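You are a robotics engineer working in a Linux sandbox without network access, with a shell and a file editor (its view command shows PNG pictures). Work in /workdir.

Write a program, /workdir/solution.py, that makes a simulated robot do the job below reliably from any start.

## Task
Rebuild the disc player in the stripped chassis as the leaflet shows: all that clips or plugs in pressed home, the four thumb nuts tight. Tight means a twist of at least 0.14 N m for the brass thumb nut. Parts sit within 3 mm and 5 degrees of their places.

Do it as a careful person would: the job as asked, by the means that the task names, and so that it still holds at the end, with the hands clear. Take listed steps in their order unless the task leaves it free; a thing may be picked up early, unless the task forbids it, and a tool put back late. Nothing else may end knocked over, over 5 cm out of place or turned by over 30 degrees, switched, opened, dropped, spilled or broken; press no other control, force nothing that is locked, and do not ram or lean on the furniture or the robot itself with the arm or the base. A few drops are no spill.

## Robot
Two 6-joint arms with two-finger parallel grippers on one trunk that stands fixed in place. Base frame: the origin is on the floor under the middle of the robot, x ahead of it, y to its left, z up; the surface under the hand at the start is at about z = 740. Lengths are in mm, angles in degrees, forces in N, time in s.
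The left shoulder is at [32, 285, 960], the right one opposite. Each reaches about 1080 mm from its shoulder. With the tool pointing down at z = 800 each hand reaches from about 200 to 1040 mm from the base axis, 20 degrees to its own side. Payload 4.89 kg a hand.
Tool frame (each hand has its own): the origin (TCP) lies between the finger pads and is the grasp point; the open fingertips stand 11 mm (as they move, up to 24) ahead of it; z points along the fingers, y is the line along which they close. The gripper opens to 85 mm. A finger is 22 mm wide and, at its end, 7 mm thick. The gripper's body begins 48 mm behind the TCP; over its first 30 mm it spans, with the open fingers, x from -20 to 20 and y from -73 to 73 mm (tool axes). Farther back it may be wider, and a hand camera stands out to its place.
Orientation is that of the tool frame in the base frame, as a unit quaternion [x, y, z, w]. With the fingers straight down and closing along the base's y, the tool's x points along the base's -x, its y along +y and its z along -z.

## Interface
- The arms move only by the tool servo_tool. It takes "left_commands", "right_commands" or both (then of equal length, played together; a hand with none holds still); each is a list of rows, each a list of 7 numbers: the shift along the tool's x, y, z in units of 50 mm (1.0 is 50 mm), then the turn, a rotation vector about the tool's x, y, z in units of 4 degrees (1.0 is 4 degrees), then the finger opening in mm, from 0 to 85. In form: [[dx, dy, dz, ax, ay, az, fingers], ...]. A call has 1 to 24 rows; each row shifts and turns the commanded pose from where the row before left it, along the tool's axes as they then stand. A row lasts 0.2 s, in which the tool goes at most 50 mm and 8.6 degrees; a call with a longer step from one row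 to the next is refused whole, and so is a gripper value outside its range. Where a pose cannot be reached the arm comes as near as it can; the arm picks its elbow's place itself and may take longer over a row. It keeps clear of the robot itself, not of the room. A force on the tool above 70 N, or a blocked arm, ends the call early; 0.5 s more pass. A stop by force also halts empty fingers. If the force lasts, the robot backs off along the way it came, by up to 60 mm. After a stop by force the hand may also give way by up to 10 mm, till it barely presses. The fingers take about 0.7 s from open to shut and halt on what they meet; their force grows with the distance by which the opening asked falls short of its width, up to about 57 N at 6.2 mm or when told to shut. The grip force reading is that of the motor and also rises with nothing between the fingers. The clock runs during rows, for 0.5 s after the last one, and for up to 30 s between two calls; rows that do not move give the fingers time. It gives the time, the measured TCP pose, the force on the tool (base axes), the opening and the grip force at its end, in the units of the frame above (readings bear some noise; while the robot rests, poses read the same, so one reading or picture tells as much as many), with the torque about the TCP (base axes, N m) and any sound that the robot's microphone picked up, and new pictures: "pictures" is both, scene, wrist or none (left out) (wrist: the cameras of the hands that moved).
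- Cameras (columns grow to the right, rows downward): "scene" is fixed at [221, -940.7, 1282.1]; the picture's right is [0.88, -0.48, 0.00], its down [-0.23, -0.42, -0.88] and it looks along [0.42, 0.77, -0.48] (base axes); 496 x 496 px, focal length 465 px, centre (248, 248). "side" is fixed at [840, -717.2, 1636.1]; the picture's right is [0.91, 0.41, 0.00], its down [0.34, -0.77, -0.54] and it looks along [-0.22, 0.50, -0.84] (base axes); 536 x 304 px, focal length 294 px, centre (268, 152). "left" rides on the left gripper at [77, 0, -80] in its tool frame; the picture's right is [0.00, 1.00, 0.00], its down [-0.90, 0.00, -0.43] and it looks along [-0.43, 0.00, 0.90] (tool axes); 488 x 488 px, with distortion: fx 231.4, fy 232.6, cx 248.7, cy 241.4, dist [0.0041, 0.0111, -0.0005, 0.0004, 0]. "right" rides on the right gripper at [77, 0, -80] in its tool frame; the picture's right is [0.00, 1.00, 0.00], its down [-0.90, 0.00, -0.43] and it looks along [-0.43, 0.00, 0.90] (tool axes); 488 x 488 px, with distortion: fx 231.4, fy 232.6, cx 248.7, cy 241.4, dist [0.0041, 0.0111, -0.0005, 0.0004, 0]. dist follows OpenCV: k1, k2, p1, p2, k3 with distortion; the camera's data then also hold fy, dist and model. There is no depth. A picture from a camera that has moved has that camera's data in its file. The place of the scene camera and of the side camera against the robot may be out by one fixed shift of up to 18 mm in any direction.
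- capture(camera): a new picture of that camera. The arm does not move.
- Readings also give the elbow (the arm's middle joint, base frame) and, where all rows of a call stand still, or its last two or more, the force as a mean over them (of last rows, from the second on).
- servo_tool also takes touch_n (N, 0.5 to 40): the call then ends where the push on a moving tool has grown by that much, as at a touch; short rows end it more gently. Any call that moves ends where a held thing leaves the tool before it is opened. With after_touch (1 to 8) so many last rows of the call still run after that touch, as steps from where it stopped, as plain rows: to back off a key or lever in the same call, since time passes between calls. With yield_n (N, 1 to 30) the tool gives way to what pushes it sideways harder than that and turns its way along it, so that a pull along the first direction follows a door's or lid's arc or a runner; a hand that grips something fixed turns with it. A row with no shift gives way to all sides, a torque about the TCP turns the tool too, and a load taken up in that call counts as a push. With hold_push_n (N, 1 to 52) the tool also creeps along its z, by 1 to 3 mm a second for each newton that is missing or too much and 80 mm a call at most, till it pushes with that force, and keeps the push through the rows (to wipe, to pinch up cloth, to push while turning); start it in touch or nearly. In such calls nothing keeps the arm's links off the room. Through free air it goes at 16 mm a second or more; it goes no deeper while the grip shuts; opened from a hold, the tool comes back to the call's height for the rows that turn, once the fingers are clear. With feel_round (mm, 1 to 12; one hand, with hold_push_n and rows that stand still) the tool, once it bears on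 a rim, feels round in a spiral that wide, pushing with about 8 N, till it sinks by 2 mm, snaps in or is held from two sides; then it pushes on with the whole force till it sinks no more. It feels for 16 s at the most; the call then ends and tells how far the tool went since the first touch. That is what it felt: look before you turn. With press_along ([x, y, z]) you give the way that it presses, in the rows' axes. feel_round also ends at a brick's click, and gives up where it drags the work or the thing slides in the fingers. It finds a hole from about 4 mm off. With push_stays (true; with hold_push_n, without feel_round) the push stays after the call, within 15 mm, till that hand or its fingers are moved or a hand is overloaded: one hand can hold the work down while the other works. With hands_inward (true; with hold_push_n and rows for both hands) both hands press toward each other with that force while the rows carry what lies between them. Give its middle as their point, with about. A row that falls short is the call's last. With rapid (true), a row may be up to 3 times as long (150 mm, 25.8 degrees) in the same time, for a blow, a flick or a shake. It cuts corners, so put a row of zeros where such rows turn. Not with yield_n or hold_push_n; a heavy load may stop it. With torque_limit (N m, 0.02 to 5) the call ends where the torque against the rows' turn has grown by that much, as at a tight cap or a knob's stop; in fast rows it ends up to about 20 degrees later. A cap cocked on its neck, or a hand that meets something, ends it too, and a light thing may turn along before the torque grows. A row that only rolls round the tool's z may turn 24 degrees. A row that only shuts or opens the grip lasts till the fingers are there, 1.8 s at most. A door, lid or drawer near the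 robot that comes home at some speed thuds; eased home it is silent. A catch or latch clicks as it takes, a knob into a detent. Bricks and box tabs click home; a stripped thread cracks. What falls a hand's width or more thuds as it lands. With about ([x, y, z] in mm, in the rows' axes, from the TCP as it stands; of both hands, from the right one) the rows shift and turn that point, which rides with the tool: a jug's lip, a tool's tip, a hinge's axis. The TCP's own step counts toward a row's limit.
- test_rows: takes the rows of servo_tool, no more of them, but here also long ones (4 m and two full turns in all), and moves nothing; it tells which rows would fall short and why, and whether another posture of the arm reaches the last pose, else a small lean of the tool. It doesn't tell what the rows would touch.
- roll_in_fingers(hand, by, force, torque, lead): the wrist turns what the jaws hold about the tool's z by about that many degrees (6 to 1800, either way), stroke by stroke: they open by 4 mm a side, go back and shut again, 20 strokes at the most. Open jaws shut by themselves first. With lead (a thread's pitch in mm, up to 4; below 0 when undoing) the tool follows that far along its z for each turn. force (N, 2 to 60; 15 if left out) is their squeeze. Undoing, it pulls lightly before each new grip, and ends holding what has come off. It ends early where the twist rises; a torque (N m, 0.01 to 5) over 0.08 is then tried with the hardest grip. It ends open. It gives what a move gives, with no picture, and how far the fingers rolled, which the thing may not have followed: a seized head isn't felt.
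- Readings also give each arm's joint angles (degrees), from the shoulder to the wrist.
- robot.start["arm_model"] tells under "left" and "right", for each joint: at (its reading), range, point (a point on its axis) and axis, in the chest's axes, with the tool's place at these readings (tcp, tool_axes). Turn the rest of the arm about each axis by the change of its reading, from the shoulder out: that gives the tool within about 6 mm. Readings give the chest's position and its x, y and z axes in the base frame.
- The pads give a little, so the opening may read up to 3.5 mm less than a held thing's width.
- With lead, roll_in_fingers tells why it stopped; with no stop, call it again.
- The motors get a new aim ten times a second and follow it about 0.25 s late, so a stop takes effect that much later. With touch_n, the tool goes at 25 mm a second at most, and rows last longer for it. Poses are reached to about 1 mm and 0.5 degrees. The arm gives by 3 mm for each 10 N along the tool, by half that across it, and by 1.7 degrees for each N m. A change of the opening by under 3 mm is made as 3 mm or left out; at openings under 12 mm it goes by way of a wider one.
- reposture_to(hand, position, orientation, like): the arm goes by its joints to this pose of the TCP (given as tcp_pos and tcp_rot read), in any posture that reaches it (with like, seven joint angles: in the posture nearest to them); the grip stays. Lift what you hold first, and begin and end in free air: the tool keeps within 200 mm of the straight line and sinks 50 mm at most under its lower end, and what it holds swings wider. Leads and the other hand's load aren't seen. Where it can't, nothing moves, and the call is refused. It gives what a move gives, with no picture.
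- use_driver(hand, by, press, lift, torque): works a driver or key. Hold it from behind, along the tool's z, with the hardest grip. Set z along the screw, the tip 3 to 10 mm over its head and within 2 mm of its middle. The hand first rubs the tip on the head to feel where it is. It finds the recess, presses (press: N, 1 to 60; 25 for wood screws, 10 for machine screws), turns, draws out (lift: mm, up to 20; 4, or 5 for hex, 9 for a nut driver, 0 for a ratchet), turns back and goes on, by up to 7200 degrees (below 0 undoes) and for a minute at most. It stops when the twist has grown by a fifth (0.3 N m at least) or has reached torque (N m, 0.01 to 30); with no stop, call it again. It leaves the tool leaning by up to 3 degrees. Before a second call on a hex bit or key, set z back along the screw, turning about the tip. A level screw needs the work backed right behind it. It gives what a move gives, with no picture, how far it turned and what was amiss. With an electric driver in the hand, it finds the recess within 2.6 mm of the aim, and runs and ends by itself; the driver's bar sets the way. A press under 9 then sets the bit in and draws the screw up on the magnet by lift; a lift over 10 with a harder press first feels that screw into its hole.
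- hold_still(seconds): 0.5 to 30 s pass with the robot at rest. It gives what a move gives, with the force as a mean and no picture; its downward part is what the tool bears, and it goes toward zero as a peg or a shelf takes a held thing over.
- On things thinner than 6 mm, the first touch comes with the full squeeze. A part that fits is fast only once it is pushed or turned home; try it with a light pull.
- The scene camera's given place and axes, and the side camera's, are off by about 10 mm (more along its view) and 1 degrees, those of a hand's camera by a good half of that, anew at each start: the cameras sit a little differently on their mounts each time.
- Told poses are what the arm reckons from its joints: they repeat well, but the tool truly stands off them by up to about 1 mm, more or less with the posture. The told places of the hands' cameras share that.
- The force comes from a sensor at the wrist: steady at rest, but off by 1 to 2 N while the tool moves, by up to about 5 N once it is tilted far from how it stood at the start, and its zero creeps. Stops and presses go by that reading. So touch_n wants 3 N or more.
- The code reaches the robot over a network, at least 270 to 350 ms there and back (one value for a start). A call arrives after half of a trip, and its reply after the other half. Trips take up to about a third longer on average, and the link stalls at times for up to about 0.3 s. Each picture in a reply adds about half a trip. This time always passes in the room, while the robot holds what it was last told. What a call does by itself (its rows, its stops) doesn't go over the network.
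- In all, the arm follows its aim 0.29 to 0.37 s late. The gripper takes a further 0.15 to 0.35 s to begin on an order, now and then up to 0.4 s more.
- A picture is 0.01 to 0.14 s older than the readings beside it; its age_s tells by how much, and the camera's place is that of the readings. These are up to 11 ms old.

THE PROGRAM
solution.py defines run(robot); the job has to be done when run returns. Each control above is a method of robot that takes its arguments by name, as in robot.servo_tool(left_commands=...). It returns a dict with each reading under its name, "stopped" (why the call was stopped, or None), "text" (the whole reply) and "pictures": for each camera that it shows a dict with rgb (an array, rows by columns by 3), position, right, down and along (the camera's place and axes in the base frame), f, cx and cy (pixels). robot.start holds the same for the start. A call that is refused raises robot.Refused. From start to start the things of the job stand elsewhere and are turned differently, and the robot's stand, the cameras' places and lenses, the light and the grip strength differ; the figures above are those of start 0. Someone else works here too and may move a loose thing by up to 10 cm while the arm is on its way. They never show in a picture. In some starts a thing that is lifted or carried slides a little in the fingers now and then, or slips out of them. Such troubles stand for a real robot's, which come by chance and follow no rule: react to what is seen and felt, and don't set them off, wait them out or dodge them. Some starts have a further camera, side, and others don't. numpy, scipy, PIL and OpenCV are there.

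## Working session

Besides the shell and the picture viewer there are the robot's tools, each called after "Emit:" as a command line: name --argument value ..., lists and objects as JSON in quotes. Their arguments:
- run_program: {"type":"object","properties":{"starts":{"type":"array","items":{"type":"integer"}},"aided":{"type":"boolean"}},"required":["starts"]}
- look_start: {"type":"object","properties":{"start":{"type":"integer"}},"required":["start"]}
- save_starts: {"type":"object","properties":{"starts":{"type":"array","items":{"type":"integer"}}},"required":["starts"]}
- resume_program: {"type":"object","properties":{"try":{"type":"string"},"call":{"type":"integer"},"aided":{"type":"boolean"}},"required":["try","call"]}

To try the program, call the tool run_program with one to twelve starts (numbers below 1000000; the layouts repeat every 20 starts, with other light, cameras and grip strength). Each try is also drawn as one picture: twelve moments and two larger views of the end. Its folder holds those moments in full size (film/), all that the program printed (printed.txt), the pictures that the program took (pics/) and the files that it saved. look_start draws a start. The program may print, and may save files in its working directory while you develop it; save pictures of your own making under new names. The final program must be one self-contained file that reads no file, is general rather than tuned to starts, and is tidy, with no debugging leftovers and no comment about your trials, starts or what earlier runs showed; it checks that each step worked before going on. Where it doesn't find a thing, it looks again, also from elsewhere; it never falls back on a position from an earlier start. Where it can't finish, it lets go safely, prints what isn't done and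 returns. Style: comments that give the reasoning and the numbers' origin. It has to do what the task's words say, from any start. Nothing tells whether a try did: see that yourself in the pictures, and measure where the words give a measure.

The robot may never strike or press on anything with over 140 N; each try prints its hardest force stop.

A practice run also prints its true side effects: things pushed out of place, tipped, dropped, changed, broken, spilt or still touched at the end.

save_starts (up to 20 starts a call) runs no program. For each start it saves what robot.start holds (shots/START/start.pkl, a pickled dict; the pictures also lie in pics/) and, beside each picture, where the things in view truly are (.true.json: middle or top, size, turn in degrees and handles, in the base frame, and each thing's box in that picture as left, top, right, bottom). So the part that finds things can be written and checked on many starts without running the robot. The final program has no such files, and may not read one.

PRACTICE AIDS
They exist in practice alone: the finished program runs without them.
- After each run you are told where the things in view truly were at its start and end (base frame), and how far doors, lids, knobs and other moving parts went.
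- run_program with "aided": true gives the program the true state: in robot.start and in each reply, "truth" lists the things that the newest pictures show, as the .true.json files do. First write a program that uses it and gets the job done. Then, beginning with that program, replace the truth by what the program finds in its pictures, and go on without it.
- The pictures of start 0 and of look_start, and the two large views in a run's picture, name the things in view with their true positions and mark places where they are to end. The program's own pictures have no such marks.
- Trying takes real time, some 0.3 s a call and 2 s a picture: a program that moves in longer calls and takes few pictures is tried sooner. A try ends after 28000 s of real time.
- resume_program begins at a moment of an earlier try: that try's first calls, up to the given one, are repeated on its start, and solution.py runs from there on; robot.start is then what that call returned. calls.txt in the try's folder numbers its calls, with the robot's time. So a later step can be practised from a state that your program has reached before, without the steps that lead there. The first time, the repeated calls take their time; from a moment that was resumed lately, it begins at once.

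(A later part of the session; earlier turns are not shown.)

```bash
cd /workdir; cat src/c_vision.py src/d_search.py
```

```text
# ---------------------------------------------------------------------------------------------
# Seeing: fitting the edges of a solid to the hand cameras' pictures
# ---------------------------------------------------------------------------------------------

class View:
    """One picture of a hand camera."""

    COARSE = 4  # pixels to a cell of the masks

    def __init__(self, picture, eye, opening):
        self.eye, self.opening = eye, opening
        self.focal = np.array([picture["f"], picture.get("fy", picture["f"])])
        self.centre = np.array([picture["cx"], picture["cy"]])
        self.dist = picture.get("dist", np.zeros(5))
        self.told = told_place(picture)
        self.rgb = picture["rgb"]
        self.smooth = cv2.GaussianBlur(self.rgb.astype(np.uint16) * 256, (0, 0), 0.6)
        # Most of any picture is mat, bench or chassis, which are about equally bright.
        self.brightness = np.percentile(np.log(self.rgb[len(self.rgb) // 3::4, ::4] + 4.0).mean(2), 62)

    @property
    def camera(self):
        return self.told @ self.eye.mount

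    @property
    def tool(self):
        return self.told @ inverse(self.eye.told)

    def hiders(self, things):
        """The hand and these things, in the camera's frame."""
        back = inverse(self.camera)
        return ([(hand(round(self.opening)), inverse(self.eye.on_tool))]
                + [(solid, back @ place) for solid, place in things])

    def edges(self, solid, place, things, reach):
        spacing = np.clip(round(solid.extent / 20) / 2 + 0.5, 1, 3)
        return Edges(self, solid, inverse(self.camera) @ place, self.hiders(things), reach, spacing)

    def project(self, points):
        """Pixels of points given in the camera's frame, by OpenCV's lens model."""
        depth = np.maximum(points[..., 2], 1e-3)
        x, y = np.clip(points[..., 0] / depth, -2, 2), np.clip(points[..., 1] / depth, -2, 2)
        k1, k2, p1, p2, k3 = self.dist
        r = x * x + y * y
        scale = 1 + r * (k1 + r * (k2 + r * k3))
        return np.stack([x * scale + 2 * p1 * x * y + p2 * (r + 2 * x * x),
                         y * scale + p1 * (r + 2 * y * y) + 2 * p2 * x * y],
                        axis=-1) * self.focal + self.centre

    def inside(self, pixels, border=6):
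        return ((pixels > border) & (pixels < np.array(self.rgb.shape[1::-1]) - border)).all(-1)

    def shows(self, points, hiders):
        """Which of these points, given in the camera's frame, are in the picture and not hidden."""
        keep = self.inside(self.project(points)) & (points[:, 2] > 20)
        keep[keep] = (first_hit(hiders, np.zeros(3), unit(points[keep]))
                      > np.linalg.norm(points[keep], axis=1) - 1.5)
        return keep

    def rays(self):
        """A ray in the camera's frame for every COARSE-th pixel."""
        pixels = np.dstack(np.meshgrid(*(np.arange(0.0, n, self.COARSE) for n in self.rgb.shape[1::-1])))
        flat = (pixels - self.centre) / self.focal
        for _ in range(3):
            rays = np.dstack([flat, np.ones(flat.shape[:2])])
            flat = flat + (pixels - self.project(rays)) / self.focal
        return unit(rays)

    def bare(self, things):
        """A coarse mask of the pixels that show neither the hand nor one of these things."""
        rays = self.rays()
        free = np.isinf(first_hit(self.hiders(things), np.zeros(3), rays.reshape(-1, 3)))
        return cv2.erode(free.reshape(rays.shape[:2]).astype(np.float32), np.ones((2, 2)))

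    def colours(self, pixels):
        return sample(self.smooth, pixels) / np.float32(256)

    def tones(self, points):
        """At points given in the camera's frame: brightness, red against blue and green against
        both, as logarithms and taken from the mat's, so that exposure and cast drop out."""
        mix = np.float32([[1 / 3, 1, -0.5], [1 / 3, 0, 1], [1 / 3, -1, -0.5]])
        return np.log(self.colours(self.project(points)) + 4) @ mix - np.float32([self.brightness, *self.eye.cast])


def told_place(picture):
    axes = np.column_stack([picture["right"], picture["down"], picture["along"]])
    return pose(picture["position"], Rotation.from_matrix(axes).as_matrix())


def sample(image, pixels):
    """Bilinear lookup of an array of pixels whose last axis is (column, row)."""
    grid = pixels.reshape(-1, pixels.shape[-2], 2).astype(np.float32)
    found = cv2.remap(image, grid, None, cv2.INTER_LINEAR, borderMode=cv2.BORDER_REPLICATE)
    return found.reshape(pixels.shape[:-1] + image.shape[2:])


class Edges:
    """The edges that a solid should show in a view, and the contrast found across each.

    place is the solid's pose in the camera's frame; hiders are (solid, pose) in that frame too.
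    strength[i, k] tells how much of an edge lies offsets[k] pixels beside point i, and
    slope[i] how far that point's image moves across the edge for each unit of a twist()."""

    def __init__(self, view, solid, place, hiders, reach, spacing):
        points, tangents = solid.outline(inverse(place)[:3, 3], spacing)
        seen = apply(place, points)
        keep = view.shows(seen, hiders)
        self.points, seen = points[keep], seen[keep]
        if not keep.any():
            return
        self.pixels = view.project(seen)
        motion = np.stack([view.project(seen + 0.01 * axis) - self.pixels
                           for axis in place[:3, :3].T], axis=1) / 0.01
        along = unit(np.einsum("nk,nkp->np", tangents[keep], motion))
        self.normals = along[:, ::-1] * (1, -1)
        push = np.einsum("nkp,np->nk", motion, self.normals)
        self.slope = np.hstack([push, np.radians(np.cross(self.points, push))])
        # Colour profiles in half-pixel steps, on three lines side by side to tame the grain.
        steps = np.arange(-reach - 1, reach + 1.1, 0.5)
        self.offsets = steps[1:-1]
        lines = (self.pixels[:, None, None] + np.array([-1.3, 0, 1.3])[:, None, None]
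                 * along[:, None, None] + steps[:, None] * self.normals[:, None, None])
        colour = view.colours(lines)
        profile = colour.mean(1)
        self.contrast = np.linalg.norm(profile[:, 2:] - profile[:, :-2], axis=2)
        askew = np.linalg.norm(colour[:, 2] - colour[:, 0], axis=2)[:, 1:-1] / 2.6
        # Saturating at about 10 levels a pixel keeps a glint from outvoting a faint true edge.
        clear = np.maximum(self.contrast - askew - 1.5, 0)
        self.strength = clear / (clear + 10)

    def __len__(self):
        return len(self.points)

    def nearest(self, expected, width):
        """For each point, the offset of the likeliest edge near the expected one, and a weight."""
        c = self.contrast
        peak = (c[:, 1:-1] >= c[:, :-2]) & (c[:, 1:-1] > c[:, 2:])
        bend = np.minimum(c[:, :-2] - 2 * c[:, 1:-1] + c[:, 2:], -1e-6)
        where = self.offsets[1:-1] + 0.25 * np.clip((c[:, :-2] - c[:, 2:]) / bend, -1, 1)
        worth = peak * self.strength[:, 1:-1] / (1 + ((where - expected[:, None]) / width) ** 2) ** 2
        each, best = np.arange(len(c)), worth.argmax(1)
        return where[each, best], worth[each, best]


def best_step(sets, slopes, start):
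    """The step, a few units from start at most, that lays the edges on the most contrast.

    A random search that narrows on its best tries, so that no single wrong edge can trap it."""
    strength, slope = np.vstack([edges.strength for edges in sets]), np.vstack(slopes)
    random = np.random.default_rng(0)
    few = random.permutation(len(slope))[:500]
    strength, slope = strength[few], slope[few]
    ridge = strength - cv2.blur(strength, (17, 1), borderType=cv2.BORDER_REFLECT)
    mean, root = np.zeros(len(start)), np.eye(len(start))
    best = mean
    for count, soften in ((2500, 2.5), (800, 2.0), (600, 1.5), (400, 1.0)):
        table = np.pad(cv2.GaussianBlur(ridge, (13, 1), soften), ((0, 0), (1, 1)))
        tries = np.vstack([best, mean + random.normal(size=(count, len(start))) @ root.T])
        column = np.rint(2 * tries @ slope.T).astype(int) + table.shape[1] // 2
        score = table[np.arange(len(slope)), np.clip(column, 0, table.shape[1] - 1)].mean(1)
        score -= 0.002 * ((tries - start) ** 2).sum(1)
        top = tries[np.argsort(-score)[:20]]
        best, mean = top[0], top[:8].mean(0)
        root = np.linalg.cholesky(np.cov(top.T) + 0.001 * np.eye(len(start)))
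    return best


def refine_step(sets, slopes, start, width):
    """Robust least squares on the nearest edges; a unit away from start costs as much as a
    pixel's miss at one point."""
    slope, step = np.vstack(slopes), np.zeros(len(start))
    for narrowing in (1.5, 1.2, 1.0, 1.0):
        found = [edges.nearest(each @ step, width * narrowing) for edges, each in zip(sets, slopes)]
        offset, weight = (np.concatenate(column) for column in zip(*found))
        step = np.linalg.solve((slope.T * weight) @ slope + np.eye(len(start)),
                               (slope.T * weight) @ offset + start)
    return step


def leeway(frame, shifts, turns):
    """How far a thing may be off, along and about a frame's axes, as steps in the thing's own."""
    return adjoint(frame) * np.r_[shifts, turns]


def fit(solid, place, views, freedom, things=(), reach=12):
    """The solid's pose that best suits the views, and how well it does (0 to 1).

    freedom is a leeway() round place; reach is how many pixels off the first guess may be."""
    total, sets = np.zeros(6), []
    for reach, width in [(reach, None)] * (reach > 5) + [(5, 2.0), (4, 1.2), (4, 0.8)]:
        sets = [edges for edges in (view.edges(solid, place, things, reach) for view in views) if len(edges)]
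        if sum(map(len, sets)) < 12:
            return place, 0.0
        slopes = [edges.slope @ freedom for edges in sets]
        step = refine_step(sets, slopes, -total, width) if width else best_step(sets, slopes, -total)
        total, place = total + step, place @ twist(freedom @ step)
    return place, np.concatenate([edges.nearest(each @ step, 1.2)[1] for edges, each in zip(sets, slopes)]).mean()


def find_fingers(eye, views):
    """A first correction of the camera's seat, which may be out by 20 mm along its view."""
    tries = []
    for along in (0, -9, 9, -18, 18):
        eye.mount = shift(0, 0, along)
        tries.append((calibrate(eye, views)[1], eye.mount))
    eye.mount = max(tries, key=lambda each: each[0])[1]


def calibrate(eye, views, frame=None):
    """Corrects the camera's seat by its own fingers and, if its pose is roughly given, by the
    chassis. Returns the chassis's pose and the fit's worth.

    The fingers fix where the camera sits; the chassis, seen from several sides, how it is turned."""
    freedom = np.diag([5, 5, 5] + [0.05 if frame is None else 0.5] * 3 + [3, 3, 2, 0.02, 0.02, 0.6])
    total = np.zeros(12)
    rough = [(28, None), (10, None)] if frame is None else [(10, None)]
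    for reach, width in rough + [(5, 2.0), (4, 1.2), (4, 0.8), (4, 0.8)]:
        sets, slopes = [], []
        for view in views:
            place = inverse(eye.on_tool)
            seen = [(Edges(view, pads(view.opening), place, [], reach, 1), place, 0)]
            if frame is not None:
                seen.append((view.edges(CHASSIS, frame, (), reach), inverse(view.camera) @ frame, 1))
            for edges, place, moves in seen:
                if len(edges):
                    sets.append(edges)
                    slopes.append(np.c_[-edges.slope @ adjoint(inverse(place)), moves * edges.slope] @ freedom)
        if width:
            step = refine_step(sets, slopes, -total, width)
        else:  # the rough search moves one thing only: the camera, or else the chassis
            step, free = np.zeros(12), slice(0, 3) if frame is None else slice(6, 12)
            step[free] = best_step(sets, [each[:, free] for each in slopes], -total[free])
        total += step
        eye.mount = eye.mount @ twist((freedom @ step)[:6])
        frame = None if frame is None else frame @ twist((freedom @ step)[6:])
    return frame, np.concatenate([edges.nearest(each @ step, 1.2)[1] for edges, each in zip(sets, slopes)]).mean()


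def find_cast(eye, views, frame):
    """Sets the camera's colour cast to the tone of the mat, wherever these views show it."""
    spots = apply(frame, np.c_[np.random.default_rng(0).uniform(*MAT, (2000, 2)), np.zeros(2000)])
    tones = []
    for view in views:
        seen = apply(inverse(view.camera), spots)
        seen = seen[view.shows(seen, view.hiders([(CHASSIS, frame)]))]
        tones.extend(view.tones(seen) if len(seen) else [])
    eye.cast = eye.cast + np.median(tones, axis=0)[1:]


def find_leaflet(views, frame):
    """The leaflet stands behind the mat; it is wanted only so as to keep clear of it."""
    tries = []
    for x, y in itertools.product((215, 235), (0, -25, 25)):
        place = frame @ shift(x, y, -3) @ turn(Y, 30)
        for reach in (20, 8):
            place, worth = fit(SHEET, place, views, leeway(LEVEL, (5, 7, 2), (0.1, 1, 0.5)), [(CHASSIS, frame)], reach)
        tries.append((worth, place))
        if worth > 0.5:
            break
    return max(tries, key=lambda each: each[0])
# ---------------------------------------------------------------------------------------------
# Searching: where on the bench do several pictures agree with a part's outline and colours?
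# ---------------------------------------------------------------------------------------------

# Each material's usual tone (see View.tones) and its spread, measured under many lights.
TONES = {
    "mat": ((0, 0.01, 0), (0.25, 0.08, 0.04)), "wood": ((0, 0.81, 0.06), (0.3, 0.16, 0.05)),
    "green": ((-0.5, 0.28, 0.33), (0.35, 0.2, 0.17)), "brown": ((-0.35, 1.1, 0), (0.35, 0.4, 0.07)),
    "yellow": ((0, 1.17, 0.29), (0.4, 0.35, 0.12)), "brass": ((-0.35, 1.45, 0.28), (0.45, 0.45, 0.15)),
    "blue": ((-0.45, -0.5, -0.03), (0.35, 0.22, 0.06)), "black": ((-0.75, 0.25, -0.05), (0.35, 0.14, 0.06)),
    "glass": ((-1.1, 0.25, 0.05), (0.45, 0.4, 0.15)), "metal": ((0.05, 0.4, -0.01), (0.4, 0.25, 0.06)),
    "steel": ((0.15, 0.25, 0), (0.35, 0.12, 0.05)), "white": ((0.35, 0.4, 0), (0.25, 0.17, 0.05)),
    "red": ((-0.8, 1.1, -0.36), (0.45, 0.4, 0.15)), "hole": ((-1.2, 0.3, 0), (0.6, 0.7, 0.15)),
}


def tone_match(tones, material):
    """From -1, where a tone is that of the bare mat or bench, to 1 for the material's."""
    def likelihood(name):
        mean, width = np.float32(TONES[name])
        return (1 + (((tones - mean) / width) ** 2).sum(-1) / 4) ** -3.5 / width.prod()

    own = likelihood(material)
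    return 2 * own / (own + likelihood("mat") + likelihood("wood") + 1.5) - 1


def surface(solid, eye, count, margin=0):
    """Rays from an eye into the solid's box: the points they hit and the material there, and
    the points in the box that the other rays were aimed at."""
    aims = solid.centre + (solid.size + 2 * margin) * np.random.default_rng(0).uniform(-0.5, 0.5, (count, 3))
    depth, piece, _ = solid.cast(eye, unit(aims - eye))
    hit = np.isfinite(depth)
    return eye + unit(aims - eye)[hit] * depth[hit, None], solid.material[piece[hit]], aims[~hit]


def likeness(solid, place, views, things):
    """How well the pictures show the solid's colours at this pose and not round it, -1 to 1.
    Small patches count for more than their share: it is they that tell a part's ends apart."""
    found, around = {}, []
    for view in views:
        local, hiders = inverse(view.camera) @ place, view.hiders(things)
        points, material, beside = surface(solid, inverse(local)[:3, 3], 700, 5)
        seen, beside = apply(local, points), apply(local, beside)
        shown = view.shows(seen, hiders)
        for name in set(material[shown]) & set(TONES):
            found.setdefault(name, []).extend(tone_match(view.tones(seen[shown & (material == name)]), name))
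        beside = beside[view.shows(beside, hiders)]
        if len(beside) and found:
            around.extend(tone_match(view.tones(beside), max(found, key=lambda name: len(found[name]))))
    if not found:
        return 0.0
    own = np.average([np.mean(each) for each in found.values()], weights=[len(each) ** 0.5 for each in found.values()])
    return own - (np.mean(np.maximum(around, 0)) if around else 0)


class Relief:
    """Edges and colours at each cell of a grid over the bench, level by level, as the mean of
    all views that see the cell. What really lies at a level agrees between views; the rest
    smears out. area holds the grid's corners in the frame, whose z is the mat's top."""

    LEVEL, SIDES, RIM = 4, 12, 40  # mm between levels; directions of edges; spare cells all round

    def __init__(self, views, frame, area, things, cell=2):
        self.frame, self.corner, self.cell, self.cache = frame, np.array(area[0], float), cell, {}
        self.size = tuple(((np.array(area[1]) - area[0]) // cell).astype(int).tolist())
        self.cells = np.dstack(np.meshgrid(*map(np.arange, self.size))) * cell + self.corner
        self.maps = [self.flatten(view, things) for view in views]

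    def flatten(self, view, things):
        """A view laid out on the mat's plane: edge direction (doubled, so that its sign drops
        out), tones, and whether the pixel is of use. Also the camera's place over that plane."""
        camera = inverse(self.frame) @ view.camera
        x, y = (start + self.cell * np.arange(-self.RIM, count + self.RIM, 0.5)
                for start, count in zip(self.corner, self.size))
        seen = apply(inverse(camera), np.dstack([*np.meshgrid(x, y), np.zeros((len(y), len(x)))]))
        pixels = view.project(seen)
        usable = sample(view.bare(things), pixels / view.COARSE) * view.inside(pixels, 2) * (seen[..., 2] > 30)
        tones = view.tones(seen)
        gx, gy = (cv2.Sobel(tones, cv2.CV_32F, k, 1 - k) / 8 for k in (1, 0))
        edge = np.dstack([(gx * gx - gy * gy).sum(2), 2 * (gx * gy).sum(2)])
        strength = np.sqrt(np.linalg.norm(edge, axis=2, keepdims=True)) + 1e-6
        edge = cv2.GaussianBlur(edge / (strength * (strength + 0.06)), (0, 0), 1.0)
        layers = np.dstack([edge, tones, np.ones_like(usable)]) * usable[..., None]
        return np.ascontiguousarray(layers[::2, ::2], np.float32), camera[:3, 3]

    def layer(self, level, what):
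        """The evidence, in hundredths, for a material or an edge's direction (a number) at a level."""
        if level not in self.cache:
            stack = []
            for layers, eye in self.maps:
                # A higher plane's picture is the mat's, shrunk toward the point under the camera.
                scale, foot = eye[2] / max(eye[2] - level * self.LEVEL, 1), (eye[:2] - self.corner) / self.cell
                stack.append(cv2.warpAffine(layers, np.c_[scale * np.eye(2), foot * (1 - scale) + self.RIM],
                                            self.size, flags=cv2.INTER_LINEAR | cv2.WARP_INVERSE_MAP))
            stack = np.array(stack)
            total, whole = stack.sum(0), stack[..., 5:] > 0.99
            tones, count = np.sort(np.where(whole, stack[..., 2:5], 9), axis=0), whole.sum(0)[None]
            median = (np.take_along_axis(tones, np.maximum(count - 1, 0) // 2, 0)  # leaves glare out
                      + np.take_along_axis(tones, count // 2, 0))[0] / 2
            self.cache[level] = total[..., :2] / (total[..., 5:] + 0.5), median, count[0, ..., 0] > 0
        if (level, what) not in self.cache:
            edge, tones, seen = self.cache[level]
            if what in TONES:
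                found = tone_match(tones, what) * seen
            else:
                phase = 2 * np.pi * what / self.SIDES
                found = edge @ np.float32([-np.cos(phase), -np.sin(phase)])
            self.cache[level, what] = np.rint(100 * found).astype(np.int16)
        return self.cache[level, what]

    def free(self, things):
        """The cells over which none of these things lies."""
        spots = apply(self.frame, np.insert(self.cells, 2, 15, axis=2)).reshape(-1, 3)
        eye = apply(self.frame, (0, 0, 1e5))
        return np.isinf(first_hit(things, eye, unit(spots - eye))).reshape(self.cells.shape[:2])

    def matches(self, solid, rest, period, stances, count):
        """The best poses of a solid that rests so, as (score, pose); it looks the same again
        after turning by period degrees. Each stance is a lean, the height of the solid's lowest
        point, and a mask of the cells where it may lie like that."""
        rest = rest @ pose(-solid.centre)
        points, tangents, patches, materials = template(solid, rest)
        spots, hull = np.vstack([points, patches]), apply(rest, solid.creases(3)[0])
        steps = int(np.radians(period) * np.linalg.norm(spots[:, :2], axis=1).max() / self.cell / 1.3)
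        (width, height), found = self.size, []
        for lean, base, mask in stances:
            left, top, columns, rows = cv2.boundingRect(mask.astype(np.uint8))
            for yaw in np.linspace(0, period, max(steps, 1), endpoint=False) if rows else ():
                turned = lean @ turn(Z, yaw)
                turned[2, 3] = base - (hull @ turned[2, :3]).min()
                cells = np.rint(apply(turned, spots) / (self.cell, self.cell, self.LEVEL)) + (left, top, 0)
                sides = np.rint(np.arctan2(tangents @ turned[1, :3], tangents @ turned[0, :3]) / np.pi * self.SIDES)
                score = np.where(mask[top:top + rows, left:left + columns], 0, -15000).astype(np.int16)
                for (i, j, level), what in zip(cells.astype(int).tolist(), (sides % self.SIDES).tolist() + materials):
                    if -columns < i < width and -rows < j < height:
                        source = self.layer(level, what)[max(j, 0):j + rows, max(i, 0):i + columns]
                        score[max(-j, 0):, max(-i, 0):][:source.shape[0], :source.shape[1]] += source
                for _ in range(count):
                    _, best, _, (i, j) = cv2.minMaxLoc(score)
                    found.append((best / 100 / len(points),
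                                  self.frame @ shift(*self.cells[top + j, left + i], 0) @ turned @ rest))
                    cv2.circle(score, (i, j), int(12 / self.cell), -15000, -1)
        return found


def template(solid, rest):
    """What shows from straight above: edge points with their tangents, and patches of colour."""
    random, eye = np.random.default_rng(0), apply(inverse(rest), (0.1, 0.2, 2000))
    points, tangents = solid.outline(eye, 1.5)
    few = np.resize(random.permutation(len(points)), 100)
    patches, material, _ = surface(solid, eye, 1500)
    groups = [np.flatnonzero(material == name) for name in TONES]
    shares = np.sqrt([len(group) for group in groups])
    some = np.concatenate([group[:round(22 * share / shares.sum())] for group, share in zip(groups, shares)])
    return (apply(rest, points[few]), tangents[few] @ rest[:3, :3].T,
            apply(rest, patches[some]), material[some].tolist())


def best_views(views, solid, place, things, count):
    """The views that show most of the solid, and largest."""
    spots = apply(place, solid.centre + solid.size * np.random.default_rng(0).uniform(-0.4, 0.4, (24, 3)))
    ranked = []
    for view in views:
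        seen = apply(inverse(view.camera), spots)
        ranked.append(view.shows(seen, view.hiders(things)).mean() / np.linalg.norm(seen.mean(0)))
    return [views[k] for k in np.argsort(ranked)[::-1][:count] if ranked[k] > 0.3 * max(ranked)]


def upright_at(solid, place):
    """A frame at the solid's middle with the base's axes, as seen from the solid's own."""
    return inverse(place) @ pose(apply(place, solid.centre))


def examine(kind, place, views, things):
    """Fits a rough pose to the views. Returns how much it then looks like the part, and the pose."""
    views, lean = best_views(views, kind.solid, place, things, 5), min(10, 400 / kind.solid.extent)
    for _ in range(2):
        freedom = leeway(upright_at(kind.solid, place), (2, 2, 2), (lean, lean, lean / 2))
        place, worth = fit(kind.solid, place, views, freedom, things, reach=9)
    return worth + 0.3 * likeness(kind.solid, place, views, things), place


def candidates(kind, relief, things, count):
    """Rough poses of a kind of part: a list for each of count spots, the likeliest first."""
    free, solid = relief.free(things), kind.solid
    stances = [(LEVEL, base, free) for base in kind.bases]
    for (axis, end), degrees in itertools.product(np.ndindex(2, 2), kind.leans):
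        # Across the mat's edge a part leans down to the bench.
        outward = (2 * end - 1) * (relief.cells[..., axis] - MAT[end, axis])
        stances.append((turn(np.cross(Z, np.eye(3)[axis]), (2 * end - 1) * degrees), -MAT_THICKNESS,
                        free & (outward > -4) & (outward < min(solid.extent, 30) + 2)))
    found = []
    for rotation, period in kind.rests:
        found += relief.matches(solid, rotation, period, stances, min(count, 7))
    found.sort(key=lambda each: -each[0])
    spots, middles = [], np.zeros((0, 3))
    for score, place in found[:1500]:
        gaps = np.linalg.norm(middles - apply(place, solid.centre), axis=1)
        if not len(gaps) or gaps.min() > max(12, 0.6 * solid.extent):
            if len(spots) < count and score > 0.1:
                spots.append([(score, place)])
                middles = np.vstack([middles, apply(place, solid.centre)])
        else:
            spot = spots[gaps.argmin()]
            if len(spot) < 4 and score > 0.75 * spot[0][0] and all(kind.apart(place, other)[1] > 22 for _, other in spot):
                spot.append((score, place))
    return [[place for _, place in spot] for spot in spots]


def search(kind, count, relief, views, things):
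    """Up to count poses at which the views show a part of this kind, the likeliest first.
    In surveys, parts score 0.3 to 0.85 and what merely resembles them 0.3 at most."""
    found = []
    for k, spot in enumerate(candidates(kind, relief, [each for each in things if each[0] is not HOLDERS], count + 8)):
        if k > count and sum(score > 0.36 for score, _ in found) >= count:
            break
        score, place = max((examine(kind, place, views, things) for place in spot), key=first)
        if kind.spin is Z and score > 0.15 and (score < 0.42 or angle(place[:3, 2], Z) > 10):
            score, place = max([(score, place)] + [examine(kind, each, views, things)
                                                   for each in kind.tumbled(place)], key=first)
        if score > 0.27 and all(kind.apart(place, other)[0] > 10 for _, other in found):
            found.append((score, place))
    return [place for _, place in sorted(found, key=first, reverse=True)[:count]]


def find_chassis(views):
    """The chassis's rough pose, its open side toward the robot. Its mat lies on the bench."""
    relief = Relief(views, shift(0, 0, BENCH + MAT_THICKNESS), ((320, -440), (1000, 440)), [], cell=4)
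    anywhere = [(LEVEL, CHASSIS.low[:, 2].min(), np.ones(relief.cells.shape[:2], bool))]
    tries = [relief.matches(CHASSIS, turn(Z, yaw), 0, anywhere, 1)[0] for yaw in np.arange(-12, 13, 1.5)]
    place = max(tries, key=first)[1]
    for reach in (10, 6):
        place, worth = fit(CHASSIS, place, views, leeway(LEVEL, (4, 4, 0.3), (0.01, 0.01, 1)), reach=reach)
    return place, worth
```

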